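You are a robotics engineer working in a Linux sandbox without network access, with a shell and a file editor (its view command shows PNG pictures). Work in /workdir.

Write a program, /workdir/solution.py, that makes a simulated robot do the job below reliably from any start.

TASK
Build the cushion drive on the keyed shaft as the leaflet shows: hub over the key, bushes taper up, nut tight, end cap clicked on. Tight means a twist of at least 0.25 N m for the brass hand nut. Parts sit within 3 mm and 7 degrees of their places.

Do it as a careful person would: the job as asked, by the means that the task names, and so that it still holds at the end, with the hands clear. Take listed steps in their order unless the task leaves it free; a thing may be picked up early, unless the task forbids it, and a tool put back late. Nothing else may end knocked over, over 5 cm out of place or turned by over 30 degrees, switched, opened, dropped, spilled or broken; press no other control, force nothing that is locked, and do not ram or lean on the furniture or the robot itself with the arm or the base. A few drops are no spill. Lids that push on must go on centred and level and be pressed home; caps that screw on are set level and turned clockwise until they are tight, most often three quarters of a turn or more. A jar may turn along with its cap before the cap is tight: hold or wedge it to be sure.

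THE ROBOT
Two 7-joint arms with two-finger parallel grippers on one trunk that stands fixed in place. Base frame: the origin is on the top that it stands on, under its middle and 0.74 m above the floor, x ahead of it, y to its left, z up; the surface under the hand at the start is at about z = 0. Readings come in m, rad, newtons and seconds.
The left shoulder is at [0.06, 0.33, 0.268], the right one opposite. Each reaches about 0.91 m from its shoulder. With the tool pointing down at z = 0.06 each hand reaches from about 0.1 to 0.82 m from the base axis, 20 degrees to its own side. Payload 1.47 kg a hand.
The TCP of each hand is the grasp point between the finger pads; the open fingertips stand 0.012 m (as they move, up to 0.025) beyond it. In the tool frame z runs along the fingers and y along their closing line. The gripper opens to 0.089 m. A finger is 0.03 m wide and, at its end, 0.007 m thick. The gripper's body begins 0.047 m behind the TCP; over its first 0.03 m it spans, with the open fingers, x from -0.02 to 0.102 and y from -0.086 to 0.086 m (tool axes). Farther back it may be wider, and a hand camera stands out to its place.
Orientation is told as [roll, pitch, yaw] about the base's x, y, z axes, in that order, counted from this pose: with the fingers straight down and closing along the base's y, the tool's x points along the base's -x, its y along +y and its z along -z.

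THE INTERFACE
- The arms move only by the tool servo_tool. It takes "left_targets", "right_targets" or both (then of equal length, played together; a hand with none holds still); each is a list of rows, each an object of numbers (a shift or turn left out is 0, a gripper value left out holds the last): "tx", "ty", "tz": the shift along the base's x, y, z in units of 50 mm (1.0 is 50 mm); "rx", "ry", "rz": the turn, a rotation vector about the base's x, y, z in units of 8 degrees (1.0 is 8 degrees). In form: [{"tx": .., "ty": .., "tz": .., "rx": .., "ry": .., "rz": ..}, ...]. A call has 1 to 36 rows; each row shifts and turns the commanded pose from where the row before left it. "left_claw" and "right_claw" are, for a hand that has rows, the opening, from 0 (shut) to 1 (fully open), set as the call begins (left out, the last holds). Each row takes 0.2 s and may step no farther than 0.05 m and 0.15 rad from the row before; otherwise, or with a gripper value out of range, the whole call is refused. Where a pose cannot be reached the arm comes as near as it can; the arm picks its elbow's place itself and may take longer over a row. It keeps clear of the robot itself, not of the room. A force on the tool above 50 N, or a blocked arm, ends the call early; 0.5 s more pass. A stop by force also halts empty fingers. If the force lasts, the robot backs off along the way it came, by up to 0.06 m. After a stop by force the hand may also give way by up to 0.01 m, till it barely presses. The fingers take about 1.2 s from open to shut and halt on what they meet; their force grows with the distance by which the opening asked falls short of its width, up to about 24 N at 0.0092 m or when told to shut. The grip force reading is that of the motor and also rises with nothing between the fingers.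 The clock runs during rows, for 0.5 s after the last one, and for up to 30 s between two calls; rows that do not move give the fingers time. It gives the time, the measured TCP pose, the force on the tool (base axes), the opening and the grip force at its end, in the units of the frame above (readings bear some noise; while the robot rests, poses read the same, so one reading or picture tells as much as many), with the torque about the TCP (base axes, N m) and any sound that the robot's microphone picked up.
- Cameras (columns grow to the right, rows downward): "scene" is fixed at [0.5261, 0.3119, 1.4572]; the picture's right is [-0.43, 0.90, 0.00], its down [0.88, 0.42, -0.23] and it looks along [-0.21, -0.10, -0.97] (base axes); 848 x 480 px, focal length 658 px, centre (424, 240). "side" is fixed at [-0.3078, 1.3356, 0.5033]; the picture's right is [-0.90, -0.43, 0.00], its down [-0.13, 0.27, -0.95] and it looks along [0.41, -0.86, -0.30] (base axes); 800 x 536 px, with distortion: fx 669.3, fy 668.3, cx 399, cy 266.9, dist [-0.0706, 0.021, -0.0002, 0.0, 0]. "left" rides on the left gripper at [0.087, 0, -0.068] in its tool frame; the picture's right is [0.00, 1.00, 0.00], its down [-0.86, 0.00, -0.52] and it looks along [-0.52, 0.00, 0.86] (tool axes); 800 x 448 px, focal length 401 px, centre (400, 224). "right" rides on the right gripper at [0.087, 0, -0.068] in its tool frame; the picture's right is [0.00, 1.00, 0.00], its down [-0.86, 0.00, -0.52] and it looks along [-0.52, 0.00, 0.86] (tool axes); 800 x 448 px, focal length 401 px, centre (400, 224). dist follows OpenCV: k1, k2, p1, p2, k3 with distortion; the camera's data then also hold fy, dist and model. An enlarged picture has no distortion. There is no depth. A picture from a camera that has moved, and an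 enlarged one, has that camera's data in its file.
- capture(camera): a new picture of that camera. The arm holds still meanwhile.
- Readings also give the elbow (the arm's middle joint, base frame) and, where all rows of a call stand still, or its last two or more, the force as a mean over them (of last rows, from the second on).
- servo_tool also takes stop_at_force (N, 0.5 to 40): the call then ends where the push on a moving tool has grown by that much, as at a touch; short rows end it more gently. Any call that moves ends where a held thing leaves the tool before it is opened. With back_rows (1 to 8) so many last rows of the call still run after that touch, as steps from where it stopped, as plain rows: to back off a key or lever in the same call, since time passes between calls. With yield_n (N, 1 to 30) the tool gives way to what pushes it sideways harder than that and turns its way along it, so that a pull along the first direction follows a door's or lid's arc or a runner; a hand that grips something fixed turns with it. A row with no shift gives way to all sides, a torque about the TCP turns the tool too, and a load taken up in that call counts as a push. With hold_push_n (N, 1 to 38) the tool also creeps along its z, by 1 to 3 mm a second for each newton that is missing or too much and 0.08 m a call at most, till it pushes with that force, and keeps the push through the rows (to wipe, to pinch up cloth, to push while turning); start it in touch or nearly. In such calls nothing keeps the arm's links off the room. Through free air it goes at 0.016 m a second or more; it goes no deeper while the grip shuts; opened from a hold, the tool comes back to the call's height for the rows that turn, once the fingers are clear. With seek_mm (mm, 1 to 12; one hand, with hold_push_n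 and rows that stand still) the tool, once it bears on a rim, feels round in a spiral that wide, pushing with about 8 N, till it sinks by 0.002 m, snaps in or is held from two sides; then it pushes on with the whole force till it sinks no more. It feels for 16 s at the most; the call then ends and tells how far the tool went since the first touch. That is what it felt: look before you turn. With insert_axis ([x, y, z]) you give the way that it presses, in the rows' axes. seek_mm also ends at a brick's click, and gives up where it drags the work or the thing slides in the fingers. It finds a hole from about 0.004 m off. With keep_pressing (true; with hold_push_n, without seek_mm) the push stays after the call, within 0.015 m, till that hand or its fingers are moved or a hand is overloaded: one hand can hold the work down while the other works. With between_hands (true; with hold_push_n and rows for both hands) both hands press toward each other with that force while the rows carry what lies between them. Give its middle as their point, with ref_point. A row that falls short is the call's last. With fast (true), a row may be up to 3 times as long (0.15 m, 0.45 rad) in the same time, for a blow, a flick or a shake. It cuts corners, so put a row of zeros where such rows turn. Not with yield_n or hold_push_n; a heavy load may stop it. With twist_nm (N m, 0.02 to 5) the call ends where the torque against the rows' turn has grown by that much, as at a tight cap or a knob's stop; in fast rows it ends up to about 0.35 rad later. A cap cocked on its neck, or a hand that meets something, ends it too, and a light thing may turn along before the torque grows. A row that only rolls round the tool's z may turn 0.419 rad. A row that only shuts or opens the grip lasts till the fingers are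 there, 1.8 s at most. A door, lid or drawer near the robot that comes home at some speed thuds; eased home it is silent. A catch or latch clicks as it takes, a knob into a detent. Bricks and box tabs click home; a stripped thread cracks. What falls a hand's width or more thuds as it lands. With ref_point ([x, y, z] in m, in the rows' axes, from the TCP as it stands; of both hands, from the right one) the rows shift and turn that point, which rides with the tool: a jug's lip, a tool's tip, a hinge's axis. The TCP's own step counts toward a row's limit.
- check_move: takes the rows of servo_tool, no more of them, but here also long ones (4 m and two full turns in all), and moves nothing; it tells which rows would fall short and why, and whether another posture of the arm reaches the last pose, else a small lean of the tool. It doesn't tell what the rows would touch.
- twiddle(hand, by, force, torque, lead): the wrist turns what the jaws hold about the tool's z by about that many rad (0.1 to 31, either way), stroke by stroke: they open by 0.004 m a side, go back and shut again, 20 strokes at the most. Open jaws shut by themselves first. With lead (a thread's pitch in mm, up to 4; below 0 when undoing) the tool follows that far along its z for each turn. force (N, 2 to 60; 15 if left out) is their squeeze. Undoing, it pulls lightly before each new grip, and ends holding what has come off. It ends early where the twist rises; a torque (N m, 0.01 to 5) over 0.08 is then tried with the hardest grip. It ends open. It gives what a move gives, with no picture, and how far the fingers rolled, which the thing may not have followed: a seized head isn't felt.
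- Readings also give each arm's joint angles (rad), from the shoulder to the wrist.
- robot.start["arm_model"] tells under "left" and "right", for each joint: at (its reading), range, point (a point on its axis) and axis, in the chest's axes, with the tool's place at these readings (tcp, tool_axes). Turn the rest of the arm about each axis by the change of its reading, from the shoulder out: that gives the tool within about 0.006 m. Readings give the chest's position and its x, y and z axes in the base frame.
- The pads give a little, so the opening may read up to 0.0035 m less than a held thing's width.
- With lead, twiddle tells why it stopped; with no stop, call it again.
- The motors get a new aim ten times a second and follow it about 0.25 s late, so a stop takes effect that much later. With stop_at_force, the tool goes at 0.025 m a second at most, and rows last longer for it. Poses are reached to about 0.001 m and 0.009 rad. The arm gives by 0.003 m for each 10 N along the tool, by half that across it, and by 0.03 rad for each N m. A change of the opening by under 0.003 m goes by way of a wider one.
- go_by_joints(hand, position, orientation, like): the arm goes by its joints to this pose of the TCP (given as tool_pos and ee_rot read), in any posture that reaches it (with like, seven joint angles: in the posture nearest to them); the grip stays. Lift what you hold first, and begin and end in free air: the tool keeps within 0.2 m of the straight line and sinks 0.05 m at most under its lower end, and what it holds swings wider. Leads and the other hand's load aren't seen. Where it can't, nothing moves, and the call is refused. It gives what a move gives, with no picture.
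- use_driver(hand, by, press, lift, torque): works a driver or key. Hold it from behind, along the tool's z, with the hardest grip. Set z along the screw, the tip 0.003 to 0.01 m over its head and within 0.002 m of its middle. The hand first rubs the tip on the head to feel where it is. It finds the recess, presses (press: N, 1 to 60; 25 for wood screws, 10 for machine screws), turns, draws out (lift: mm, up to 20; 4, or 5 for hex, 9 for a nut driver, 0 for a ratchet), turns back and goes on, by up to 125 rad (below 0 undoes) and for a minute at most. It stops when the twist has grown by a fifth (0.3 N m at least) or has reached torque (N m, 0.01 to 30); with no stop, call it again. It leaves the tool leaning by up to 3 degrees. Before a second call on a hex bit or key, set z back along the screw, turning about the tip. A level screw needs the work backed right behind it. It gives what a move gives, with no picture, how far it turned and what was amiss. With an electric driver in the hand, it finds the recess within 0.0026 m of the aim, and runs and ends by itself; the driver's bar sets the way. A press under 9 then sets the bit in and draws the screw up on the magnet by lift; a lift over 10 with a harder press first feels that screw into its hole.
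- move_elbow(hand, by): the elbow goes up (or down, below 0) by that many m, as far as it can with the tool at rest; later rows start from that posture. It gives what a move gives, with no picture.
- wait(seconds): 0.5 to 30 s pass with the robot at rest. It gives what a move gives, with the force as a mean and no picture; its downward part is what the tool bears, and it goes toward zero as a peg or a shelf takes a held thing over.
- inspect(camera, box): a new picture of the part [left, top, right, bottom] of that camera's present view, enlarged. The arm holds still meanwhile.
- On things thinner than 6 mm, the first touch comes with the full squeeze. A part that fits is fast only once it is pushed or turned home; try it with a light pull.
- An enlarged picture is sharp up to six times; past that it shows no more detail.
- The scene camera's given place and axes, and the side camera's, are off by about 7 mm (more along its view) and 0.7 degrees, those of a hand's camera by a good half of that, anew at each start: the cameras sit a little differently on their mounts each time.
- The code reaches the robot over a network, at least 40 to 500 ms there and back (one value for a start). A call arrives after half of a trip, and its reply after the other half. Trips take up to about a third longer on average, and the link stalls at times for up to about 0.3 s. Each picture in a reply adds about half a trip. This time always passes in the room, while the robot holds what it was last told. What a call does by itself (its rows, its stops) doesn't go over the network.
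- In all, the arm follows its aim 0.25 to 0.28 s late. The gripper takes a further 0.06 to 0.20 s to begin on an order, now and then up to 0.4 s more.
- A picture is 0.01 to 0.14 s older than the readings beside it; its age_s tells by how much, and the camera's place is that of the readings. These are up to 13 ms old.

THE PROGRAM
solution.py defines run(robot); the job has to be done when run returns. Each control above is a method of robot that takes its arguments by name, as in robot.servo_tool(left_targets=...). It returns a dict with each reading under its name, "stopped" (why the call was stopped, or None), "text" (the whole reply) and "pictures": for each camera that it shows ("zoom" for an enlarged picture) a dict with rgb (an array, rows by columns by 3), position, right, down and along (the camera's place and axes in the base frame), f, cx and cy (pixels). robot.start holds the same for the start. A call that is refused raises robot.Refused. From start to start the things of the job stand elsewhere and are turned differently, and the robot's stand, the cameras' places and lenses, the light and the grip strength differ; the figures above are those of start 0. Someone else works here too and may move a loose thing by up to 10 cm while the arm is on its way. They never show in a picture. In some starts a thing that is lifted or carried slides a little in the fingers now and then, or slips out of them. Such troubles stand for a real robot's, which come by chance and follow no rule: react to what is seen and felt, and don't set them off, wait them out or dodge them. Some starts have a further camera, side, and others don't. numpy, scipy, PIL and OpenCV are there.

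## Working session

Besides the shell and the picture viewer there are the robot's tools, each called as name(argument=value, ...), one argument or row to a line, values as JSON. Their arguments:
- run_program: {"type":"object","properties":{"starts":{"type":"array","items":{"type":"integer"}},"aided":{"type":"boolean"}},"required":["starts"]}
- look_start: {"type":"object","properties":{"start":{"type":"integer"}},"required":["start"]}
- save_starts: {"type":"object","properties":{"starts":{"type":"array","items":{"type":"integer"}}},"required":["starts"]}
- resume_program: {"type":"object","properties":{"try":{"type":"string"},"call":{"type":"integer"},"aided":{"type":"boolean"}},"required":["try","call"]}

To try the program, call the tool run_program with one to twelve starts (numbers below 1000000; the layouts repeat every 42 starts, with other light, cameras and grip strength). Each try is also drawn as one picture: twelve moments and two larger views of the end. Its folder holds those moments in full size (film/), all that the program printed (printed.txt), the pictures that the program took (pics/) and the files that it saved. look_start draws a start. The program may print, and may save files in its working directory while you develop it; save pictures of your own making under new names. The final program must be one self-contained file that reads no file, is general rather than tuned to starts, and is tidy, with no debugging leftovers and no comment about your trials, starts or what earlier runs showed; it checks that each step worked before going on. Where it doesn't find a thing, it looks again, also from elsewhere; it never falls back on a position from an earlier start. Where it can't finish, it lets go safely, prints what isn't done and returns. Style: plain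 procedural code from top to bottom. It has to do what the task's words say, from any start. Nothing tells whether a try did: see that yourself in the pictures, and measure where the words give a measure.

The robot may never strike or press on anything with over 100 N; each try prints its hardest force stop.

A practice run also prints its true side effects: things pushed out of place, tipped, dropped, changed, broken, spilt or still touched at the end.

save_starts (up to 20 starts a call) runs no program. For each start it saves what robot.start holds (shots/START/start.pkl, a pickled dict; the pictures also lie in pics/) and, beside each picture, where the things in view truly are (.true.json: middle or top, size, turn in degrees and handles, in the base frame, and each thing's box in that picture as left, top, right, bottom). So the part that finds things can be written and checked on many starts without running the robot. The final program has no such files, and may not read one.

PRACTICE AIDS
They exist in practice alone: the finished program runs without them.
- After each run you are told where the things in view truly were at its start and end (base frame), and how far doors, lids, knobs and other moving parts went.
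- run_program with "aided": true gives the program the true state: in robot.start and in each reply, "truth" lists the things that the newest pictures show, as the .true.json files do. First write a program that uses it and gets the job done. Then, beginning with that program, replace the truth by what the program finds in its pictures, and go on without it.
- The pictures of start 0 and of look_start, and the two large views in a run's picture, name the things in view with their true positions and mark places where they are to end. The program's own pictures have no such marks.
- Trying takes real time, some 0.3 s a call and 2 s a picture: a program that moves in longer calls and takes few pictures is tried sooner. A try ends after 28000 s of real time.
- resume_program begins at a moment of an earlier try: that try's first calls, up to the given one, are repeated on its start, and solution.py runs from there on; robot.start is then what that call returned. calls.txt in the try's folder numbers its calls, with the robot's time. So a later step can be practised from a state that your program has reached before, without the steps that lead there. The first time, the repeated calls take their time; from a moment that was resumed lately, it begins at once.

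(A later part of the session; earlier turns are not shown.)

```bash
cd /workdir; cat > dev/truth.py <<'E'
import json,glob,pickle
def things(s):
    out={}
    for f in glob.glob(f'/workdir/shots/{s}/pics/*.true.json'):
        for t in json.load(open(f))['things']:
            out[(t['name'],tuple(t['centre']))]=t
    return list(out.values())
def start(s): return pickle.load(open(f'/workdir/shots/{s}/start.pkl','rb'))
E
python3 - <<'E'
import sys; sys.path.insert(0,'dev')
from truth import *
import numpy as np,cv2
im=np.full((900,1300,3),255,np.uint8)
col={'small steel hub':(100,100,100),'drive pin':(0,160,0),'red rubber bush':(0,0,255),'bronze bearing sleeve':(0,100,200),'blue pulley':(255,0,0),'thick steel washer':(200,0,200)}
def P(x,y): return (int(750-y*1000),int(750-x*1000))
for x in np.arange(-.1,.8,.1):
    cv2.line(im,P(x,-.6),P(x,.8),(220,220,220)); cv2.putText(im,f'{x:.1f}',P(x,.74),0,.5,(0,0,0))
for y in np.arange(-.5,.8,.1):
    cv2.line(im,P(-.2,y),P(.8,y),(220,220,220)); cv2.putText(im,f'{y:.1f}',P(-.13,y),0,.5,(0,0,0))
for s in range(42):
    T=things(s); d=start(s)
    odd=[(t['name'],t['centre'],t['tilt'],t['yaw'],t['foot_top_z']) for t in T if t['tilt']!=0 or abs(t['foot_top_z'][0])>0.001]
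    print(s,len(T),d['left_tool_pos'],d['right_tool_pos'],d['left_ee_rot'],d['right_ee_rot'],d['chest position'],np.round(d['arm_model']['left']['point'][0],3),np.round(d['arm_model']['right']['point'][0],3),'side' in d['pictures'],odd)
    for t in T:
        cv2.circle(im,P(*t['centre'][:2]),4 if t['tilt']==0 else 9,col[t['name']],-1)
cv2.circle(im,P(.06,.33),63,(0,0,0));cv2.circle(im,P(.06,-.33),63,(0,0,0))
cv2.imwrite('dev/lay.png',im)
E
```

```text
0 16 [0.3924, 0.2458, 0.3187] [0.383, -0.0822, 0.4171] [0.0, 0.0, 0.0] [0.0, 0.0, 0.0] [-0.0001, 0.0, 0.2681] [0.06 0.33 0.  ] [ 0.06 -0.33  0.  ] True []
1 16 [0.3517, 0.172, 0.4055] [0.37, -0.1288, 0.352] [0.0, 0.0, 0.0] [0.0, 0.0, 0.0] [-0.0, 0.0002, 0.2679] [0.06 0.33 0.  ] [ 0.06 -0.33  0.  ] True []
2 16 [0.3155, -0.0556, 0.4145] [0.33, -0.3964, 0.414] [0.0, 0.0, 0.0] [0.0, 0.0, 0.0] [0.0002, -0.0001, 0.268] [0.06 0.33 0.  ] [ 0.06 -0.33  0.  ] True [('drive pin', [0.332, -0.13, 0.019], 54, -26.0, [-0.001, 0.04])]
3 16 [0.2812, 0.2725, 0.4136] [0.3914, -0.0184, 0.4149] [0.0, 0.0, 0.0] [0.0, 0.0, 0.0] [0.0, -0.0001, 0.268] [0.06 0.33 0.  ] [ 0.06 -0.33  0.  ] True []
4 16 [0.3184, -0.0359, 0.3998] [0.3564, -0.4923, 0.385] [0.0, 0.0, 0.0] [0.0, 0.0, 0.0] [-0.0001, 0.0, 0.268] [0.06 0.33 0.  ] [ 0.06 -0.33  0.  ] True []
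5 16 [0.3852, 0.0714, 0.4179] [0.3631, -0.2867, 0.3745] [0.0, 0.0, 0.0] [0.002, -0.002, 0.002] [-0.0, 0.0001, 0.2681] [0.06 0.33 0.  ] [ 0.06 -0.33  0.  ] True []
6 16 [0.3845, 0.0741, 0.3814] [0.3833, -0.2592, 0.3366] [0.0, 0.0, 0.0] [0.0, 0.0, 0.002] [0.0001, 0.0, 0.2682] [0.06 0.33 0.  ] [ 0.06 -0.33  0.  ] True []
7 16 [0.357, 0.1609, 0.3925] [0.3493, -0.1773, 0.3484] [0.0, 0.0, 0.0] [0.0, 0.0, 0.0] [-0.0001, 0.0001, 0.2679] [0.06 0.33 0.  ] [ 0.06 -0.33  0.  ] True []
8 16 [0.383, 0.4942, 0.3624] [0.3164, 0.0507, 0.3726] [0.0, 0.0, 0.0] [0.0, 0.0, 0.0] [-0.0, 0.0001, 0.2682] [0.06 0.33 0.  ] [ 0.06 -0.33  0.  ] True []
9 16 [0.3826, 0.0834, 0.3614] [0.4336, -0.2777, 0.3488] [0.0, 0.0, 0.0] [0.0, 0.0, 0.0] [-0.0001, -0.0, 0.2678] [0.06 0.33 0.  ] [ 0.06 -0.33  0.  ] True []
10 16 [0.3868, -0.0611, 0.3108] [0.3183, -0.481, 0.411] [0.0, 0.0, 0.0] [0.0, 0.0, 0.0] [-0.0002, -0.0, 0.268] [0.06 0.33 0.  ] [ 0.06 -0.33  0.  ] True []
11 16 [0.3841, 0.076, 0.3434] [0.3478, -0.1797, 0.4157] [0.0, 0.0, 0.0] [0.0, 0.0, 0.0] [0.0, 0.0001, 0.268] [0.06 0.33 0.  ] [ 0.06 -0.33  0.  ] True [('drive pin', [0.381, 0.019, 0.014], 52, -83.0, [-0.005, 0.033])]
12 16 [0.3748, 0.2716, 0.3186] [0.3901, -0.0351, 0.319] [0.0, 0.0, 0.002] [0.0, 0.0, 0.0] [-0.0002, 0.0, 0.2681] [0.06 0.33 0.  ] [ 0.06 -0.33  0.  ] True [('drive pin', [0.403, 0.17, 0.008], 97, -169.0, [-0.007, 0.023])]
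13 16 [0.3874, 0.2536, 0.3835] [0.3709, -0.126, 0.314] [0.0, 0.0, 0.0] [0.0, 0.0, 0.0] [-0.0002, -0.0001, 0.268] [0.06 0.33 0.  ] [ 0.06 -0.33  0.  ] True []
14 16 [0.3738, 0.1168, 0.3778] [0.3502, -0.1752, 0.3508] [0.0, 0.0, 0.0] [0.0, 0.0, 0.0] [-0.0, -0.0001, 0.268] [0.06 0.33 0.  ] [ 0.06 -0.33  0.  ] True []
15 16 [0.3784, 0.1008, 0.3524] [0.3963, -0.2389, 0.3299] [0.0, 0.0, 0.0] [0.0, 0.0, 0.0] [-0.0002, 0.0, 0.268] [0.06 0.33 0.  ] [ 0.06 -0.33  0.  ] True [('drive pin', [0.168, 0.3, 0.008], 97, 68.0, [-0.007, 0.023])]
16 16 [0.0683, 0.7303, 0.346] [0.3904, 0.0305, 0.3237] [0.0, 0.0, 0.0] [0.0, -0.002, -0.002] [0.0001, -0.0, 0.2681] [0.06 0.33 0.  ] [ 0.06 -0.33  0.  ] True []
17 16 [0.3661, 0.1389, 0.4055] [0.3593, -0.1563, 0.321] [0.0, 0.0, 0.0] [0.0, 0.0, 0.0] [0.0001, 0.0001, 0.2678] [0.06 0.33 0.  ] [ 0.06 -0.33  0.  ] True []
18 16 [0.3761, 0.1089, 0.3707] [0.3562, -0.1627, 0.3988] [0.0, 0.0, 0.0] [0.0, 0.0, 0.0] [-0.0, -0.0001, 0.268] [0.06 0.33 0.  ] [ 0.06 -0.33  0.  ] True []
19 16 [0.4199, 0.195, 0.3835] [0.3652, -0.1412, 0.4173] [0.0, 0.0, 0.002] [0.0, 0.0, 0.0] [0.0001, 0.0, 0.268] [0.06 0.33 0.  ] [ 0.06 -0.33  0.  ] True [('drive pin', [0.16, 0.372, 0.008], 97, -57.0, [-0.007, 0.023]), ('drive pin', [0.201, 0.09, 0.008], 97, 123.0, [-0.005, 0.021])]
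20 16 [0.3184, 0.228, 0.4185] [0.3269, -0.3299, 0.3573] [0.0, 0.0, 0.0] [0.002, 0.0, 0.0] [-0.0, -0.0001, 0.2679] [0.06 0.33 0.  ] [ 0.06 -0.33  0.  ] True [('drive pin', [0.36, 0.372, 0.025], 0, 142.0, [0.008, 0.043])]
21 16 [0.3401, 0.1942, 0.3621] [0.3746, -0.115, 0.4059] [0.0, 0.0, 0.0] [0.0, 0.0, 0.0] [0.0, -0.0002, 0.2681] [0.06 0.33 0.  ] [ 0.06 -0.33  0.  ] True [('drive pin', [0.31, 0.536, 0.008], 97, -79.0, [-0.007, 0.023])]
22 16 [0.4619, 0.0294, 0.3114] [0.3086, -0.2415, 0.4053] [0.0, -0.002, 0.002] [0.0, 0.0, 0.0] [0.0001, 0.0, 0.268] [0.06 0.33 0.  ] [ 0.06 -0.33  0.  ] True [('drive pin', [0.464, 0.118, 0.008], 97, -123.0, [-0.005, 0.021])]
23 16 [0.4618, 0.0267, 0.361] [0.4051, -0.5183, 0.4011] [0.0, 0.0, 0.0] [0.0, 0.0, 0.0] [-0.0, -0.0, 0.2679] [0.06 0.33 0.  ] [ 0.06 -0.33  0.  ] True []
24 16 [0.0681, 0.7304, 0.3949] [0.3908, 0.0233, 0.3784] [0.0, 0.0, 0.0] [0.0, 0.0, 0.0] [-0.0, -0.0002, 0.2681] [0.06 0.33 0.  ] [ 0.06 -0.33  0.  ] True []
25 16 [0.4625, 0.0165, 0.3716] [0.3546, -0.2972, 0.3297] [0.0, 0.0, 0.0] [0.0, 0.0, 0.0] [0.0, -0.0001, 0.2679] [0.06 0.33 0.  ] [ 0.06 -0.33  0.  ] True []
26 16 [0.3897, -0.0368, 0.3289] [0.1863, -0.71, 0.4036] [0.0, 0.0, 0.0] [0.0, 0.0, 0.0] [-0.0002, 0.0002, 0.268] [0.06 0.33 0.  ] [ 0.06 -0.33  0.  ] True []
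27 16 [0.3819, 0.0871, 0.3868] [0.3066, -0.2438, 0.4109] [0.0, 0.0, 0.0] [0.0, 0.0, 0.0] [0.0001, 0.0, 0.2681] [0.06 0.33 0.  ] [ 0.06 -0.33  0.  ] True []
28 16 [0.3906, -0.0279, 0.4139] [0.3612, -0.3884, 0.3121] [0.0, 0.0, 0.0] [0.0, 0.0, 0.0] [0.0001, 0.0001, 0.2679] [0.06 0.33 0.  ] [ 0.06 -0.33  0.  ] True []
29 16 [0.3456, 0.1838, 0.3735] [0.3701, -0.1282, 0.3873] [0.0, 0.0, 0.0] [0.0, 0.0, 0.0] [0.0001, -0.0002, 0.268] [0.06 0.33 0.  ] [ 0.06 -0.33  0.  ] True []
30 16 [0.3496, 0.1765, 0.3883] [0.3549, -0.1651, 0.4122] [0.0, 0.0, 0.0] [0.0, 0.0, 0.0] [0.0002, -0.0001, 0.2677] [0.06 0.33 0.  ] [ 0.06 -0.33  0.  ] True []
31 16 [0.3819, 0.0873, 0.3406] [0.4137, -0.276, 0.3964] [0.0, 0.0, 0.0] [0.0, 0.0, 0.0] [-0.0002, -0.0001, 0.268] [0.06 0.33 0.  ] [ 0.06 -0.33  0.  ] True [('drive pin', [0.393, -0.034, 0.008], 97, -81.0, [-0.007, 0.023]), ('drive pin', [0.45, -0.041, 0.008], 97, 25.0, [-0.004, 0.021])]
32 16 [0.3828, 0.0826, 0.4167] [0.3554, -0.1643, 0.3521] [0.0, 0.0, 0.0] [0.0, 0.0, 0.0] [0.0001, -0.0001, 0.2681] [0.06 0.33 0.  ] [ 0.06 -0.33  0.  ] True []
33 16 [0.3551, 0.1648, 0.3292] [0.4156, -0.204, 0.3118] [0.0, -0.002, 0.0] [0.0, -0.002, 0.0] [-0.0001, 0.0, 0.268] [0.06 0.33 0.  ] [ 0.06 -0.33  0.  ] True []
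34 16 [0.4009, 0.2306, 0.3169] [0.5496, -0.3299, 0.3169] [0.0, 0.0, 0.0] [0.0, 0.0, 0.0] [-0.0002, -0.0, 0.268] [0.06 0.33 0.  ] [ 0.06 -0.33  0.  ] True []
35 16 [0.3812, 0.0899, 0.4076] [0.3476, -0.1804, 0.3977] [0.0, 0.0, 0.0] [0.0, 0.0, 0.0] [-0.0001, 0.0001, 0.2679] [0.06 0.33 0.  ] [ 0.06 -0.33  0.  ] True [('drive pin', [0.41, 0.322, 0.025], 0, 154.0, [0.008, 0.043])]
36 16 [0.3697, 0.2784, 0.3487] [0.4627, -0.0157, 0.3667] [0.0, 0.0, 0.0] [0.0, 0.0, 0.0] [-0.0, -0.0001, 0.2682] [0.06 0.33 0.  ] [ 0.06 -0.33  0.  ] True []
37 16 [0.3625, 0.1483, 0.4142] [0.3658, -0.1396, 0.3307] [0.0, 0.0, 0.0] [0.0, 0.0, 0.0] [-0.0001, -0.0001, 0.268] [0.06 0.33 0.  ] [ 0.06 -0.33  0.  ] True [('drive pin', [0.463, 0.298, 0.008], 97, -88.0, [-0.005, 0.021])]
38 16 [0.3675, 0.1349, 0.3274] [0.3479, -0.1792, 0.3612] [0.0, 0.0, 0.0] [0.0, 0.0, 0.0] [-0.0001, 0.0, 0.268] [0.06 0.33 0.  ] [ 0.06 -0.33  0.  ] True [('drive pin', [0.42, 0.064, 0.008], 97, -172.0, [-0.007, 0.023])]
39 16 [0.1958, 0.7067, 0.3771] [0.4622, 0.0215, 0.3571] [0.0, 0.0, 0.0] [0.0, 0.0, 0.0] [0.0, -0.0001, 0.268] [0.06 0.33 0.  ] [ 0.06 -0.33  0.  ] True []
40 16 [0.338, 0.1974, 0.4139] [0.3794, -0.0966, 0.3675] [0.0, 0.0, 0.0] [0.0, 0.0, 0.0] [0.0001, -0.0, 0.268] [0.06 0.33 0.  ] [ 0.06 -0.33  0.  ] True []
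41 16 [0.3736, 0.1176, 0.362] [0.3775, -0.2673, 0.3402] [0.0, 0.0, 0.002] [0.0, 0.0, 0.002] [0.0, -0.0001, 0.2679] [0.06 0.33 0.  ] [ 0.06 -0.33  0.  ] True []
```

View /workdir/dev/lay.png

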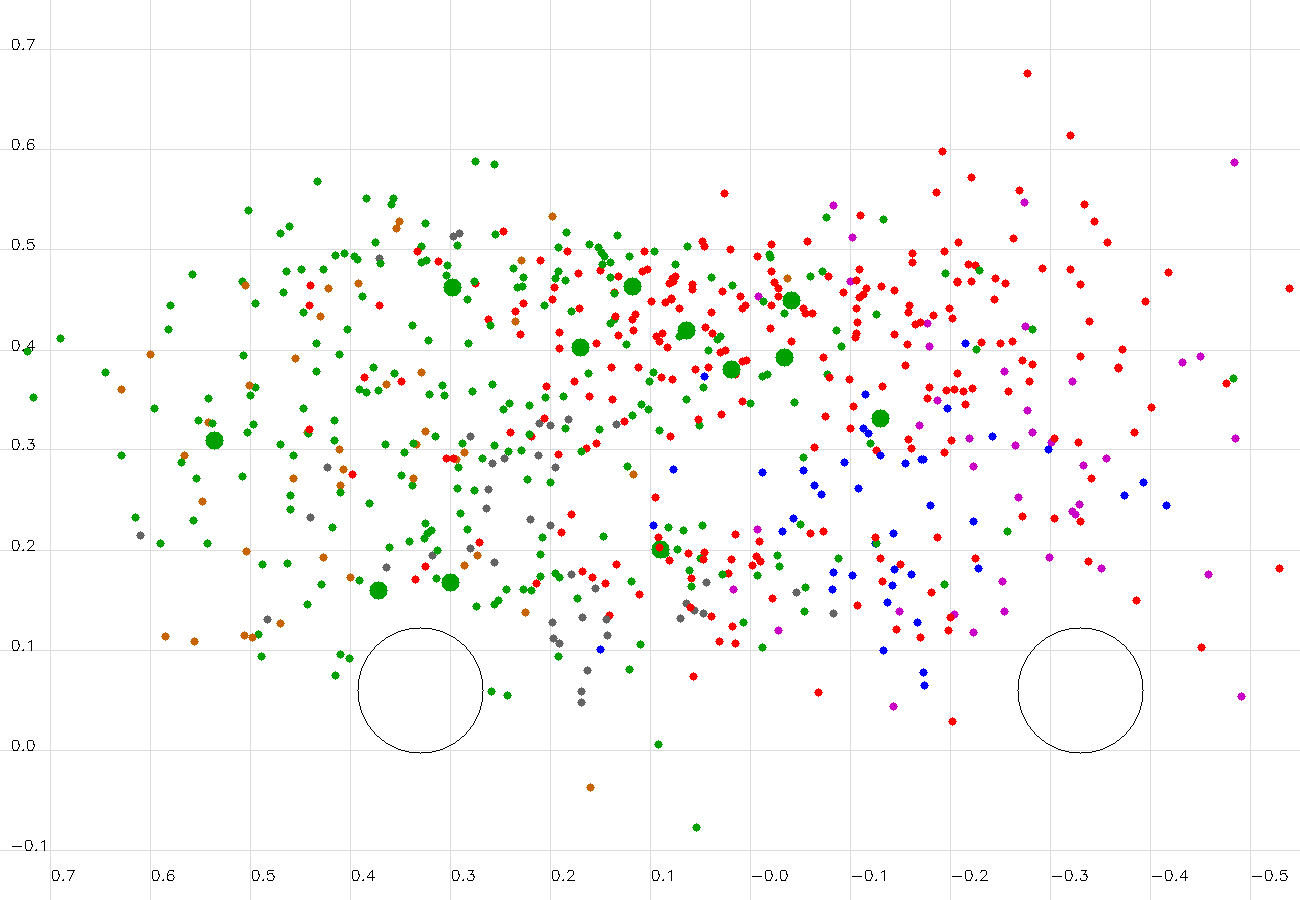

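```bash
cd /workdir; cat > dev/base.py <<'E'
import numpy as np, cv2, pickle, time
from scipy.spatial.transform import Rotation as Rot
R0=np.diag([-1.,1.,-1.])
S={}
def upd(r):
    S['r']=r; return r
def pose(h):
    r=S['r']; return np.array(r[h+'_tool_pos']), Rot.from_euler('xyz',r[h+'_ee_rot']).as_matrix()@R0
def ori(yaw,pitch=0):
    return (Rot.from_euler('z',yaw,degrees=True)*Rot.from_euler('y',pitch,degrees=True)).as_matrix()@R0
def rows_to(p0,Ra,p,Rb,step=0.04,n=None):
    d=np.array(p)-p0; w=Rot.from_matrix(Rb@Ra.T).as_rotvec()
    n=n or max(1,int(np.ceil(max(np.linalg.norm(d)/step,np.linalg.norm(w)/0.14))))
    row=dict(zip(['tx','ty','tz','rx','ry','rz'],[float(x) for x in np.r_[d/n/0.05,np.degrees(w)/n/8]]))
    return [row]*n
def move(robot,h,p,R=None,claw=None,step=0.04,**k):
    p0,Ra=pose(h)
    rows=rows_to(p0,Ra,p,Ra if R is None else R,step)
    if claw is not None: k[h+'_claw']=claw
    while rows:
        r=upd(robot.servo_tool(**{h+'_targets':rows[:36]},**k)); rows=rows[36:]
    return r
def save(name,pic):
    cv2.imwrite(name+'.png',pic['rgb'][:,:,::-1])
    pickle.dump((pic,{k:v for k,v in S['r'].items() if k!='pictures'}),open(name+'.pkl','wb'))
E
cat dev/base.py > solution.py; cat >> solution.py <<'E'
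def run(robot):
    upd(robot.start)
    print(robot.start.get('truth'))
    print([a for a in dir(robot)])
    t=time.time()
    r=move(robot,'right',[0.38,-0.25,0.35]); print(r['text'],list(r['pictures']),time.time()-t)
    r=move(robot,'left',[0.42,0.16,0.20],ori(0,-35)); print(r['text'],time.time()-t)
    r=upd(robot.capture(camera='left')); print(r['text'],time.time()-t); save('leaf',r['pictures']['left'])
    for i,b in enumerate([[150,50,400,250],[400,50,650,250],[150,220,400,420],[400,220,650,420]]):
        r=upd(robot.inspect(camera='left',box=b)); print(r['text'],time.time()-t); save(f'leaf{i}',r['pictures']['zoom'])
        print({k:(v if k!='rgb' else v.shape) for k,v in r['pictures']['zoom'].items()})
    r=move(robot,'left',[0.30,0.15,0.20],ori(0,0)); print(r['text'],time.time()-t)
    r=upd(robot.capture(camera='left')); save('shaft',r['pictures']['left'])
    r=robot.check_move(left_targets=[dict(tx=-4,tz=-3),dict(ty=3),dict(rz=10),dict(rz=10)]); print(r,time.time()-t)
E
```

```text
(no output)
```

run_program(
  starts=[0],
  aided=true,
)

```text
start 0: the program crashed; ended at 5 s after 7 calls; force stops 0; side effects: none; picture: runs/004_start0/film.png
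truly, at the start (base frame, m): small steel hub middle [0.107, 0.191, 0.023], turned -137.0 degrees; drive pin middle [0.414, 0.071, 0.018], turned 148.0 degrees; red rubber bush middle [0.369, 0.349, 0.011], turned 19.0 degrees; drive pin middle [0.504, 0.329, 0.018], turned -37.0 degrees; red rubber bush middle [0.376, 0.015, 0.011], turned 22.0 degrees; drive pin middle [0.355, 0.5, 0.018], turned 110.0 degrees; red rubber bush middle [0.474, 0.075, 0.011], turned 148.0 degrees; drive pin middle [0.096, 0.41, 0.018], turned -54.0 degrees; red rubber bush middle [0.19, 0.081, 0.011], turned 65.0 degrees; drive pin middle [0.23, 0.557, 0.018], turned -100.0 degrees; red rubber bush middle [0.292, 0.304, 0.011], turned 107.0 degrees; drive pin middle [0.518, 0.184, 0.018], turned -168.0 degrees; red rubber bush middle [0.352, -0.177, 0.011], turned -124.0 degrees; bronze bearing sleeve middle [0.396, 0.6, 0.019], turned 110.0 degrees; blue pulley middle [0.219, -0.032, 0.016], turned 13.0 degrees; thick steel washer middle [0.136, -0.204, 0.004], turned 18.0 degrees
truly, at the end (base frame, m): small steel hub middle [0.107, 0.191, 0.023], turned -137.0 degrees; drive pin middle [0.414, 0.071, 0.018], turned 148.0 degrees; red rubber bush middle [0.369, 0.349, 0.011], turned 19.0 degrees; drive pin middle [0.504, 0.329, 0.018], turned -37.0 degrees; red rubber bush middle [0.376, 0.015, 0.011], turned 22.0 degrees; drive pin middle [0.355, 0.5, 0.018], turned 110.0 degrees; red rubber bush middle [0.474, 0.075, 0.011], turned 148.0 degrees; drive pin middle [0.096, 0.41, 0.018], turned -54.0 degrees; drive pin middle [0.23, 0.557, 0.018], turned -100.0 degrees; red rubber bush middle [0.292, 0.304, 0.011], turned 107.0 degrees; drive pin middle [0.518, 0.184,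 0.018], turned -168.0 degrees; red rubber bush middle [0.352, -0.177, 0.011], turned -124.0 degrees; bronze bearing sleeve middle [0.396, 0.6, 0.019], turned 110.0 degrees; blue pulley middle [0.219, -0.032, 0.016], turned 13.0 degrees; thick steel washer middle [0.136, -0.204, 0.004], turned 18.0 degrees; black spacer middle [0.488, -0.097, 0.008], turned 22.0 degrees
6, 2.726, -1.134, 0.66, -1.763]
left_elbow: [0.0289, 0.4542, 0.5388]
right_tool_pos: [0.3786, -0.2498, 0.3513]
right_ee_rot: [0.0, 0.0, 0.0]
right_force: [-0.4, -0.1, -1.2]
right_moment: [0.01, 0.0, -0.02]
right_width: 0.0886
right_gripper_force: 0.2
right_joint angles: [0.56, -0.522, -0.23, 2.157, -0.113, 1.494, -2.773]
right_elbow: [-0.0223, -0.3936, 0.5471]
left joints allow a turn about the tool's z of: [1.396, -6.283]
chest position: [-0.0001, 0.0, 0.2681]
chest axes: [[1.0, 0.0, 0.0], [0.0, 1.0, 0.0], [0.0, 0.0, 1.0]] 2.617706537246704
taken 3.756664276123047
2.24 times; it has an f, cx and cy of its own 4.678727388381958
{'position': array([0.3098, 0.1611, 0.208 ]), 'right': array([-2.8e-03,  1.0e+00, -8.0e-04]), 'down': array([0.408 , 0.0018, 0.913 ]), 'along': array([ 0.913 ,  0.0023, -0.408 ]), 'f': 897.8, 'cx': 680.0, 'cy': 389.8, 'age_s': 0.083, 'rgb': (448, 800, 3)}
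2.24 times; it has an f, cx and cy of its own 5.621889591217041
{'position': array([0.3098, 0.1612, 0.208 ]), 'right': array([-0.0026,  1.    , -0.001 ]), 'down': array([0.4079, 0.002 , 0.913 ]), 'along': array([ 0.913 ,  0.002 , -0.4079]), 'f': 897.8, 'cx': 120.0, 'cy': 389.8, 'age_s': 0.077, 'rgb': (448, 800, 3)}
2.24 times; it has an f, cx and cy of its own 6.470419883728027
{'position': array([0.3098, 0.1611, 0.208 ]), 'right': array([-0.0025,  1.    , -0.0011]), 'down': array([0.4078, 0.002 , 0.9131]), 'along': array([ 0.9131,  0.0019, -0.4078]), 'f': 897.8, 'cx': 680.0, 'cy': 9.0, 'age_s': 0.091, 'rgb': (448, 800, 3)}
2.24 times; it has an f, cx and cy of its own 7.3650102615356445
{'position': array([0.3099, 0.1611, 0.208 ]), 'right': array([-0.0025,  1.    , -0.001 ]), 'down': array([0.4077, 0.0019, 0.9131]), 'along': array([ 0.9131,  0.0019, -0.4077]), 'f': 897.8, 'cx': 120.0, 'cy': 9.0, 'age_s': 0.084, 'rgb': (448, 800, 3)}
Traceback (most recent call last):
  File "solution.py", line 37, in run
    r=move(robot,'left',[0.30,0.15,0.20],ori(0,0)); print(r['text'],time.time()-t)
  File "solution.py", line 17, in move
    p0,Ra=pose(h)
          ~~~~^^^
  File "solution.py", line 8, in pose
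    r=S['r']; return np.array(r[h+'_tool_pos']), Rot.from_euler('xyz',r[h+'_ee_rot']).as_matrix()@R0
                              ~^^^^^^^^^^^^^^^
KeyError: 'left_tool_pos'
```

```bash
cd /workdir; ls -R runs/004_start0 | head -60; cat runs/004_start0/calls.txt | cut -c1-300; head -c 6000 runs/004_start0/printed.txt | tail -c 3000; ls
```

```text
runs/004_start0:
calls.txt
film
film.png
leaf.pkl
leaf.png
leaf0.pkl
leaf0.png
leaf1.pkl
leaf1.png
leaf2.pkl
leaf2.png
leaf3.pkl
leaf3.png
pics
printed.txt
solution.py

runs/004_start0/film:
00_0s.png
01_0s.png
02_0s.png
03_0s.png
04_0s.png
05_0s.png
06_5s.png
07_5s.png
08_5s.png
09_5s.png
10_5s.png
11_5s.png

runs/004_start0/pics:
000_left.json
000_left.png
000_right.json
000_right.png
000_scene.json
000_scene.png
000_side.json
000_side.png
003_left.json
003_left.png
004_zoom.json
004_zoom.png
005_zoom.json
005_zoom.png
006_zoom.json
006_zoom.png
007_zoom.json
007_zoom.png
1 1.8 s servo_tool
2 3.5 s servo_tool
3 3.7 s capture
4 3.9 s inspect
5 4.2 s inspect
6 4.5 s inspect
7 4.7 s inspect
, 1.511, -2.433]
left_elbow: [0.0494, 0.4925, 0.516]
right_tool_pos: [0.3783, -0.2504, 0.3508]
right_ee_rot: [0.002, 0.0, 0.0]
right_force: [0.4, 0.3, 0.5]
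right_moment: [0.01, 0.0, 0.02]
right_width: 0.0886
right_gripper_force: 0.0
right_joint angles: [0.56, -0.522, -0.232, 2.159, -0.113, 1.492, -2.775]
right_elbow: [-0.0183, -0.3914, 0.5481]
right joints allow a turn about the tool's z of: [6.283, -1.571]
chest position: [-0.0001, 0.0, 0.2681]
chest axes: [[1.0, -0.0001, 0.0], [0.0001, 1.0, 0.0], [0.0, 0.0, 1.0]] [] 1.476860761642456
clock: 3.5
left_tool_pos: [0.42, 0.161, 0.2019]
left_ee_rot: [0.002, -0.607, 0.002]
left_force: [-0.5, 0.4, 0.0]
left_moment: [-0.01, -0.04, 0.02]
left_width: 0.0892
left_gripper_force: 0.0
left_joint angles: [1.105, -0.578, -0.576, 2.726, -1.134, 0.66, -1.763]
left_elbow: [0.0289, 0.4542, 0.5388]
right_tool_pos: [0.3786, -0.2498, 0.3513]
right_ee_rot: [0.0, 0.0, 0.0]
right_force: [-0.4, -0.1, -1.2]
right_moment: [0.01, 0.0, -0.02]
right_width: 0.0886
right_gripper_force: 0.2
right_joint angles: [0.56, -0.522, -0.23, 2.157, -0.113, 1.494, -2.773]
right_elbow: [-0.0223, -0.3936, 0.5471]
left joints allow a turn about the tool's z of: [1.396, -6.283]
chest position: [-0.0001, 0.0, 0.2681]
chest axes: [[1.0, 0.0, 0.0], [0.0, 1.0, 0.0], [0.0, 0.0, 1.0]] 2.617706537246704
taken 3.756664276123047
2.24 times; it has an f, cx and cy of its own 4.678727388381958
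{'position': array([0.3098, 0.1611, 0.208 ]), 'right': array([-2.8e-03,  1.0e+00, -8.0e-04]), 'down': array([0.408 , 0.0018, 0.913 ]), 'along': array([ 0.913 ,  0.0023, -0.408 ]), 'f': 897.8, 'cx': 680.0, 'cy': 389.8, 'age_s': 0.083, 'rgb': (448, 800, 3)}
2.24 times; it has an f, cx and cy of its own 5.621889591217041
{'position': array([0.3098, 0.1612, 0.208 ]), 'right': array([-0.0026,  1.    , -0.001 ]), 'down': array([0.4079, 0.002 , 0.913 ]), 'along': array([ 0.913 ,  0.002 , -0.4079]), 'f': 897.8, 'cx': 120.0, 'cy': 389.8, 'age_s': 0.077, 'rgb': (448, 800, 3)}
2.24 times; it has an f, cx and cy of its own 6.470419883728027
{'position': array([0.3098, 0.1611, 0.208 ]), 'right': array([-0.0025,  1.    , -0.0011]), 'down': array([0.4078, 0.002 , 0.9131]), 'along': array([ 0.9131,  0.0019, -0.4078]), 'f': 897.8, 'cx': 680.0, 'cy': 9.0, 'age_s': 0.091, 'rgb': (448, 800, 3)}
2.24 times; it has an f, cx and cy of its own 7.3650102615356445
{'position': array([0.3099, 0.1611, 0.208 ]), 'right': array([-0.0025,  1.    , -0.001 ]), 'down': array([0.4077, 0.0019, 0.9131]), 'along': array([ 0.9131,  0.0019, -0.4077]), 'f': 897.8, 'cx': 120.0, 'cy': 9.0, 'age_s': 0.084, 'rgb': (448, 800, 3)}
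Traceback (most recent call last):
  File "solution.py", line 37, in run
    r=move(robot,'left',[0.30,0.15,0.20],ori(0,0)); print(r['text'],time.time()-t)
  File "solutiodev
pics
runs
shots
solution.py
start0
```

```bash
cd /workdir; python3 - <<'E'
import cv2,numpy as np
d='runs/004_start0/'
ims=[cv2.imread(d+f'leaf{i}.png') for i in range(4)]
m=np.vstack([np.hstack(ims[:2]),np.hstack(ims[2:])])
cv2.imwrite('dev/t.png',m[::-1,::-1])
E
```

```text
(no output)
```

View /workdir/dev/t.png

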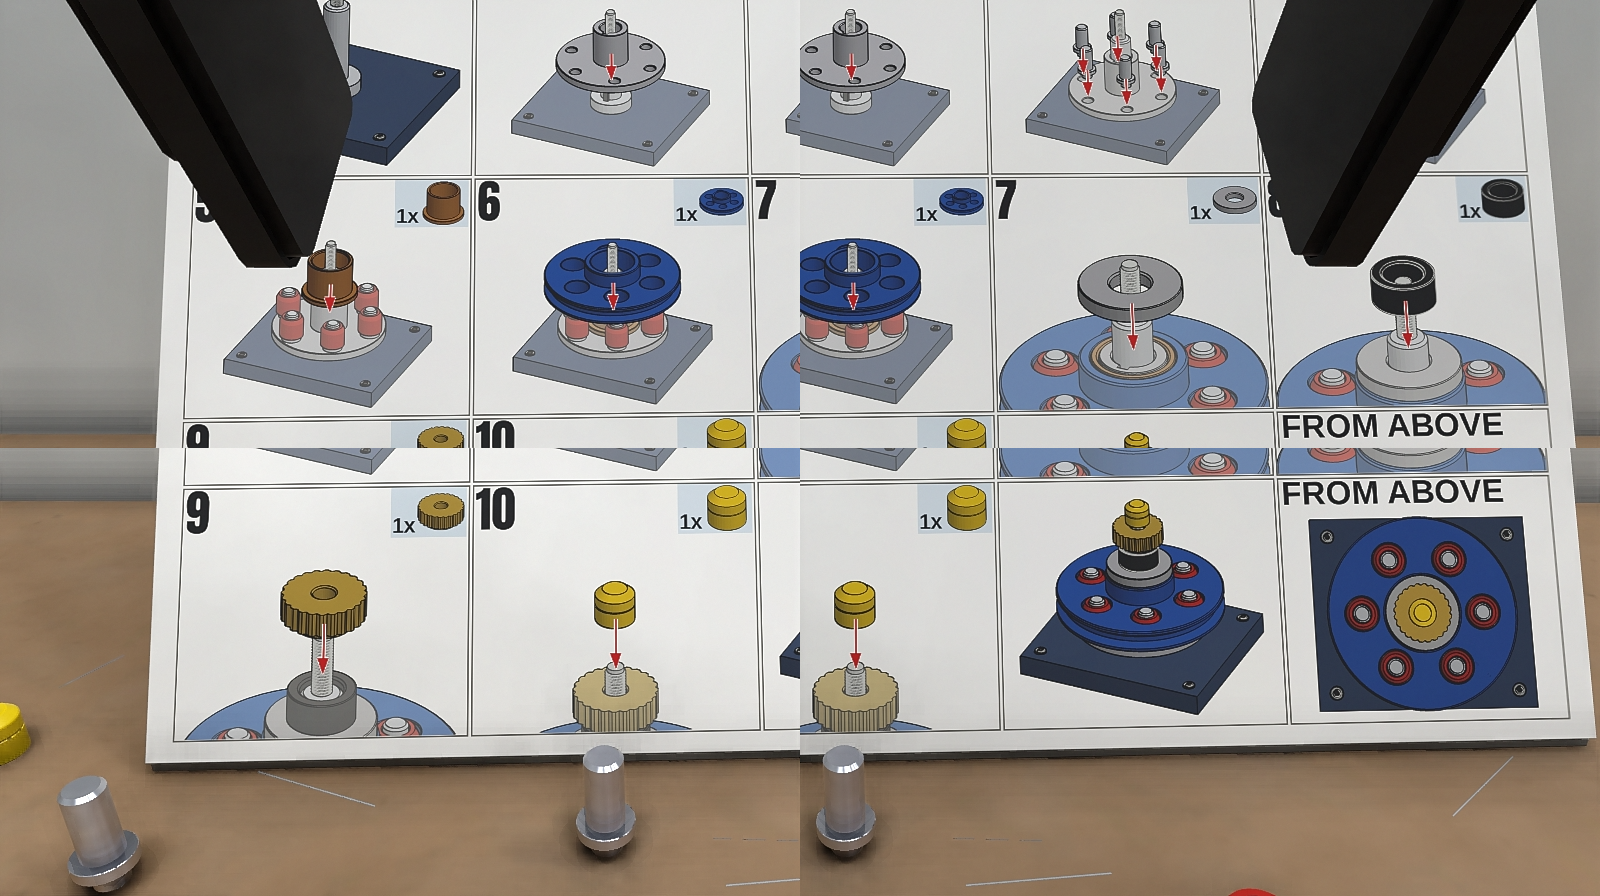

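```bash
cd /workdir; python3 - <<'E'
import sys; sys.path.insert(0,'dev')
from truth import *
import numpy as np
d=start(0)
def bp(p,u,v,z):
    r=p['along']+p['right']*(u-p['cx'])/p['f']+p['down']*(v-p['cy'])/p['f']
    return np.round(p['position']+r*(z-p['position'][2])/r[2],4)
L=d['pictures']['left'];R=d['pictures']['right']
print('plate screws',bp(L,212,48,.012),bp(L,360,48,.012))
print('nut',bp(L,56,102,.014),bp(R,412,89,.014),'spacer',bp(R,388,158,.014),'cap',bp(L,537,245,.015))
print('rack',bp(L,360,114,.02),bp(L,659,114,.02))
print('leaf',bp(L,119,245,.0),bp(L,484,236,.0))
E
cat > dev/base.py <<'E'
import numpy as np, cv2, pickle, time
from scipy.spatial.transform import Rotation as Rot
R0=np.diag([-1.,1.,-1.])
S={}
def upd(r):
    if 'left_tool_pos' in r: S['r']=r
    return r
def pose(h):
    r=S['r']; return np.array(r[h+'_tool_pos']), Rot.from_euler('xyz',r[h+'_ee_rot']).as_matrix()@R0
def ori(yaw,pitch=0):
    return (Rot.from_euler('z',yaw,degrees=True)*Rot.from_euler('y',pitch,degrees=True)).as_matrix()@R0
def rows_to(p0,Ra,p,Rb,step=0.04,n=None):
    d=np.array(p)-p0; w=Rot.from_matrix(Rb@Ra.T).as_rotvec()
    n=n or max(1,int(np.ceil(max(np.linalg.norm(d)/step,np.linalg.norm(w)/0.14))))
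    row=dict(zip(['tx','ty','tz','rx','ry','rz'],[float(x) for x in np.r_[d/n/0.05,np.degrees(w)/n/8]]))
    return [row]*n
def move(robot,h,p,R=None,claw=None,step=0.04,**k):
    p0,Ra=pose(h)
    rows=rows_to(p0,Ra,p,Ra if R is None else R,step)
    if claw is not None: k[h+'_claw']=claw
    while rows:
        r=upd(robot.servo_tool(**{h+'_targets':rows[:36]},**k)); rows=rows[36:]
    e=pose(h)[0]-p
    print('move',h,np.round(p,4),'err mm',np.round(e*1000,1),r[h+'_ee_rot'],r[h+'_force'],r[h+'_width'],r['stopped'],r['clock'])
    return r
def save(name,pic):
    cv2.imwrite(name+'.png',pic['rgb'][:,:,::-1])
    pickle.dump((pic,{k:v for k,v in S['r'].items() if k!='pictures'}),open(name+'.pkl','wb'))
CAM=np.array([0.087,0,-0.068]); LOOK=np.array([-0.5165,0,0.8563])
def view(robot,h,X,yaw,pitch,dist,up=60):
    R=ori(yaw,pitch)
    d=LOOK+np.array([0.8563,0,0.5165])*up/401; d/=np.linalg.norm(d)
    p=np.array(X)-R@(d*dist)-R@CAM
    return move(robot,h,p,R)
def snap(robot,h,name,X=None,half=None):
    if X is None:
        r=robot.capture(camera=h); save(name,r['pictures'][h]); return
    p,R=pose(h); q=R.T@(np.array(X)-p)-CAM
    z=q@LOOK; u=400+401*q[1]/z; v=224+401*(q@np.array([-0.8563,0,-0.5165]))/z
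    hh=half/z*401; hw=hh*800/448
    box=[int(max(0,u-hw)),int(max(0,v-hh)),int(min(800,u+hw)),int(min(448,v+hh))]
    r=robot.inspect(camera=h,box=box); save(name,r['pictures']['zoom'])
E
cat dev/base.py > solution.py; cat >> solution.py <<'E'
def run(robot):
    upd(robot.start)
    t=time.time()
    r=move(robot,'right',[0.38,-0.30,0.35])
    P=[0.39,0.2,0.3]
    for i in range(4): move(robot,'left',P)
    for i in range(3):
        r=upd(robot.servo_tool(left_targets=[{}])); print(r['left_tool_pos'])
    for i in range(5):
        r=upd(robot.servo_tool(left_targets=[dict(tx=0.01)])); print(r['left_tool_pos'])
    for i in range(5):
        r=upd(robot.servo_tool(left_targets=[dict(tx=-0.01)])); print(r['left_tool_pos'])
    r=upd(robot.wait(seconds=1)); print(r['left_tool_pos'])
    X=[0.30,0.155,0.05]
    for k,yaw in enumerate([0,-45,-90,-135,-180,-90,0,45]):
        view(robot,'left',X,yaw,0,0.22); snap(robot,'left',f'shaft{k}')
    print(time.time()-t)
    view(robot,'left',X,-45,0,0.22)
    for k,yaw in enumerate([-45,-90]):
        view(robot,'left',X,yaw,-35,0.25); snap(robot,'left',f'shaftside{k}',X,0.075)
    view(robot,'left',X,-90,0,0.25)
    H=[0.107,0.191,0.02]
    view(robot,'left',H,-135,0,0.22);snap(robot,'left','hub0',H,0.06)
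    view(robot,'left',H,-135,25,0.22);snap(robot,'left','hub1',H,0.04)
    view(robot,'left',H,-180,-30,0.22);snap(robot,'left','hub2',H,0.05)
    move(robot,'left',[0.3,0.35,0.25],ori(-90))
    move(robot,'left',[0.35,0.45,0.25],ori(0))
    for n,X,hf in [('pin',[0.355,0.5,0.018],0.025),('sleeve',[0.396,0.6,0.019],0.036),('bush',[0.369,0.349,0.011],0.02),('cap',[0.55,0.41,0.01],0.025)]:
        view(robot,'left',X,0,0,0.18);snap(robot,'left',n+'0',X,hf)
        view(robot,'left',X,0,-30,0.22);snap(robot,'left',n+'1',X,hf)
        view(robot,'left',X,0,25,0.2);snap(robot,'left',n+'2',X,hf)
        view(robot,'left',X,0,0,0.2)
    move(robot,'left',[0.35,0.45,0.25],ori(0))
    for n,X,hf in [('spacer',[0.488,-0.097,0.008],0.025),('nut',[0.405,-0.068,0.008],0.03),('pulley',[0.219,-0.032,0.016],0.07),('washer',[0.136,-0.204,0.004],0.035)]:
        yaw=0 if X[0]>0.3 else 110 if n=='pulley' else 170
        view(robot,'right',X,yaw,0,0.2);snap(robot,'right',n+'0',X,hf)
        view(robot,'right',X,yaw,-30,0.22);snap(robot,'right',n+'1',X,hf)
        view(robot,'right',X,yaw,25,0.2);snap(robot,'right',n+'2',X,hf)
        view(robot,'right',X,yaw,0,0.25)
    print(time.time()-t)
    r=robot.check_move(left_targets=[dict(tx=-4,tz=-3),dict(ty=-2),dict(rz=10),dict(rz=10)]); print(r,time.time()-t)
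E
```

```text
plate screws [0.3541 0.0843 0.012 ] [0.3539 0.2118 0.012 ]
nut [ 0.3997 -0.0687  0.014 ] [ 0.4004 -0.0683  0.014 ] spacer [ 0.4842 -0.0969  0.014 ] cap [0.5564 0.3997 0.015 ]
rack [0.4086 0.2097 0.02  ] [0.4082 0.4835 0.02  ]
leaf [ 0.5672 -0.0798  0.    ] [ 0.5542  0.3429 -0.    ]
```

```bash
cd /workdir; sed -i 's/X=\[0.30,0.155,0.05\]/X=[0.29,0.148,0.05]/; s/0.55,0.41,0.01/0.556,0.40,0.01/; s/0.405,-0.068/0.400,-0.068/' solution.py
```

```text
(no output)
```

run_program(
  starts=[0],
  aided=true,
)

```text
start 0: the program crashed; ended at 52 s after 51 calls; force stops 0; side effects: none; picture: runs/005_start0/film.png
truly, at the start (base frame, m): small steel hub middle [0.107, 0.191, 0.023], turned -137.0 degrees; drive pin middle [0.414, 0.071, 0.018], turned 148.0 degrees; red rubber bush middle [0.369, 0.349, 0.011], turned 19.0 degrees; drive pin middle [0.504, 0.329, 0.018], turned -37.0 degrees; red rubber bush middle [0.376, 0.015, 0.011], turned 22.0 degrees; drive pin middle [0.355, 0.5, 0.018], turned 110.0 degrees; red rubber bush middle [0.474, 0.075, 0.011], turned 148.0 degrees; drive pin middle [0.096, 0.41, 0.018], turned -54.0 degrees; red rubber bush middle [0.19, 0.081, 0.011], turned 65.0 degrees; drive pin middle [0.23, 0.557, 0.018], turned -100.0 degrees; red rubber bush middle [0.292, 0.304, 0.011], turned 107.0 degrees; drive pin middle [0.518, 0.184, 0.018], turned -168.0 degrees; red rubber bush middle [0.352, -0.177, 0.011], turned -124.0 degrees; bronze bearing sleeve middle [0.396, 0.6, 0.019], turned 110.0 degrees; blue pulley middle [0.219, -0.032, 0.016], turned 13.0 degrees; thick steel washer middle [0.136, -0.204, 0.004], turned 18.0 degrees
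truly, at the end (base frame, m): small steel hub middle [0.107, 0.191, 0.023], turned -137.0 degrees; drive pin middle [0.414, 0.071, 0.018], turned 148.0 degrees; red rubber bush middle [0.369, 0.349, 0.011], turned 19.0 degrees; drive pin middle [0.504, 0.329, 0.018], turned -37.0 degrees; red rubber bush middle [0.376, 0.015, 0.011], turned 22.0 degrees; drive pin middle [0.355, 0.5, 0.018], turned 110.0 degrees; red rubber bush middle [0.474, 0.075, 0.011], turned 148.0 degrees; drive pin middle [0.096, 0.41, 0.018], turned -54.0 degrees; red rubber bush middle [0.19, 0.081, 0.011], turned 65.0 degrees; drive pin middle [0.23, 0.557, 0.018], turned -100.0 degrees; red rubber bush middle [0.292, 0.304, 0.011], turned 107.0 degrees; drive pin middle [0.518, 0.184, 0.018], turned -168.0 degrees; red rubber bush middle [0.352, -0.177, 0.011], turned -124.0 degrees; bronze bearing sleeve middle [0.396, 0.6, 0.019], turned 110.0 degrees; blue pulley middle [0.219, -0.032, 0.016], turned 13.0 degrees; thick steel washer middle [0.136, -0.204, 0.004], turned 18.0 degrees
2 0.1462 0.1851] err mm [ 0.4 -0.4  2.1] [-0.003, 0.004, -1.815] [0.3, -0.7, -0.4] 0.0892 None 26.4
move left [0.2875 0.148  0.1851] err mm [-0.  -2.6  2.2] [-0.003, 0.007, -1.824] [0.8, 0.1, 0.4] 0.0892 None 27.6
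move left [0.29   0.1455 0.1851] err mm [-0.1 -0.5 -0.5] [0.002, 0.003, -1.568] [0.0, 0.3, 0.1] 0.0892 None 28.9
move left [0.2925 0.148  0.1851] err mm [1.1 1.1 0.3] [0.002, -0.001, -0.002] [0.5, -0.7, -0.8] 0.0892 None 32.2
move left [0.2918 0.1498 0.1851] err mm [-0.8 -0.6 -0.7] [-0.004, -0.001, 0.785] [0.5, 0.5, -0.4] 0.0892 None 34.4
37.75668168067932
move left [0.2918 0.1462 0.1851] err mm [0.4 0.5 1.1] [0.002, 0.002, -0.787] [-0.5, 0.7, 0.1] 0.0892 None 37.8
move left [0.2187 0.2193 0.1782] err mm [ 19.5 -17.8   1.5] [0.006, -0.459, -0.791] [-0.1, 0.5, 0.6] 0.0892 None 39.2
move left [0.29   0.2488 0.1782] err mm [-37.2 -35.3   2.7] [-0.019, -0.494, -0.986] [-0.4, -0.1, -0.3] 0.0892 None 40.6
move left [0.29   0.157  0.2128] err mm [-1.1  0.6  0.2] [0.0, -0.002, -1.571] [0.6, -0.3, 0.1] 0.0892 None 42.8
move left [0.1052 0.1892 0.1551] err mm [28.3 -5.5 10. ] [0.0, 0.005, -2.223] [-0.4, -0.3, 0.4] 0.0892 None 44.6
move left [0.065  0.149  0.1414] err mm [ 1.3 -1.2 -0.2] [0.005, 0.442, -2.358] [0.0, -0.5, 0.1] 0.0892 None 46.4
move left [0.1724 0.191  0.1383] err mm [-73.4 -29.6   2.2] [-0.089, 0.134, -2.609] [-0.1, -0.1, 0.7] 0.0892 None 48.1
move left [0.3  0.35 0.25] err mm [-169.8 -157.4  -89.2] [-0.064, 0.12, -2.434] [-0.1, -0.2, 0.1] 0.0892 None 49.5
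move left [0.35 0.45 0.25] err mm [-193.  -226.5  -80.1] [-0.044, 0.124, -2.147] [0.3, -0.1, -0.4] 0.0892 None 50.8
move left [0.3729 0.5    0.1162] err mm [-215.5 -275.3   53.7] [-0.044, 0.124, -2.138] [0.8, 0.7, -1.0] 0.0892 None 51.6
Traceback (most recent call last):
  File "solution.py", line 71, in run
    view(robot,'left',X,0,0,0.18);snap(robot,'left',n+'0',X,hf)
                                  ~~~~^^^^^^^^^^^^^^^^^^^^^^^^^
  File "solution.py", line 42, in snap
    r=robot.inspect(camera=h,box=box); save(name,r['pictures']['zoom'])
Refused: -961 is not a number from 0 to 448
```

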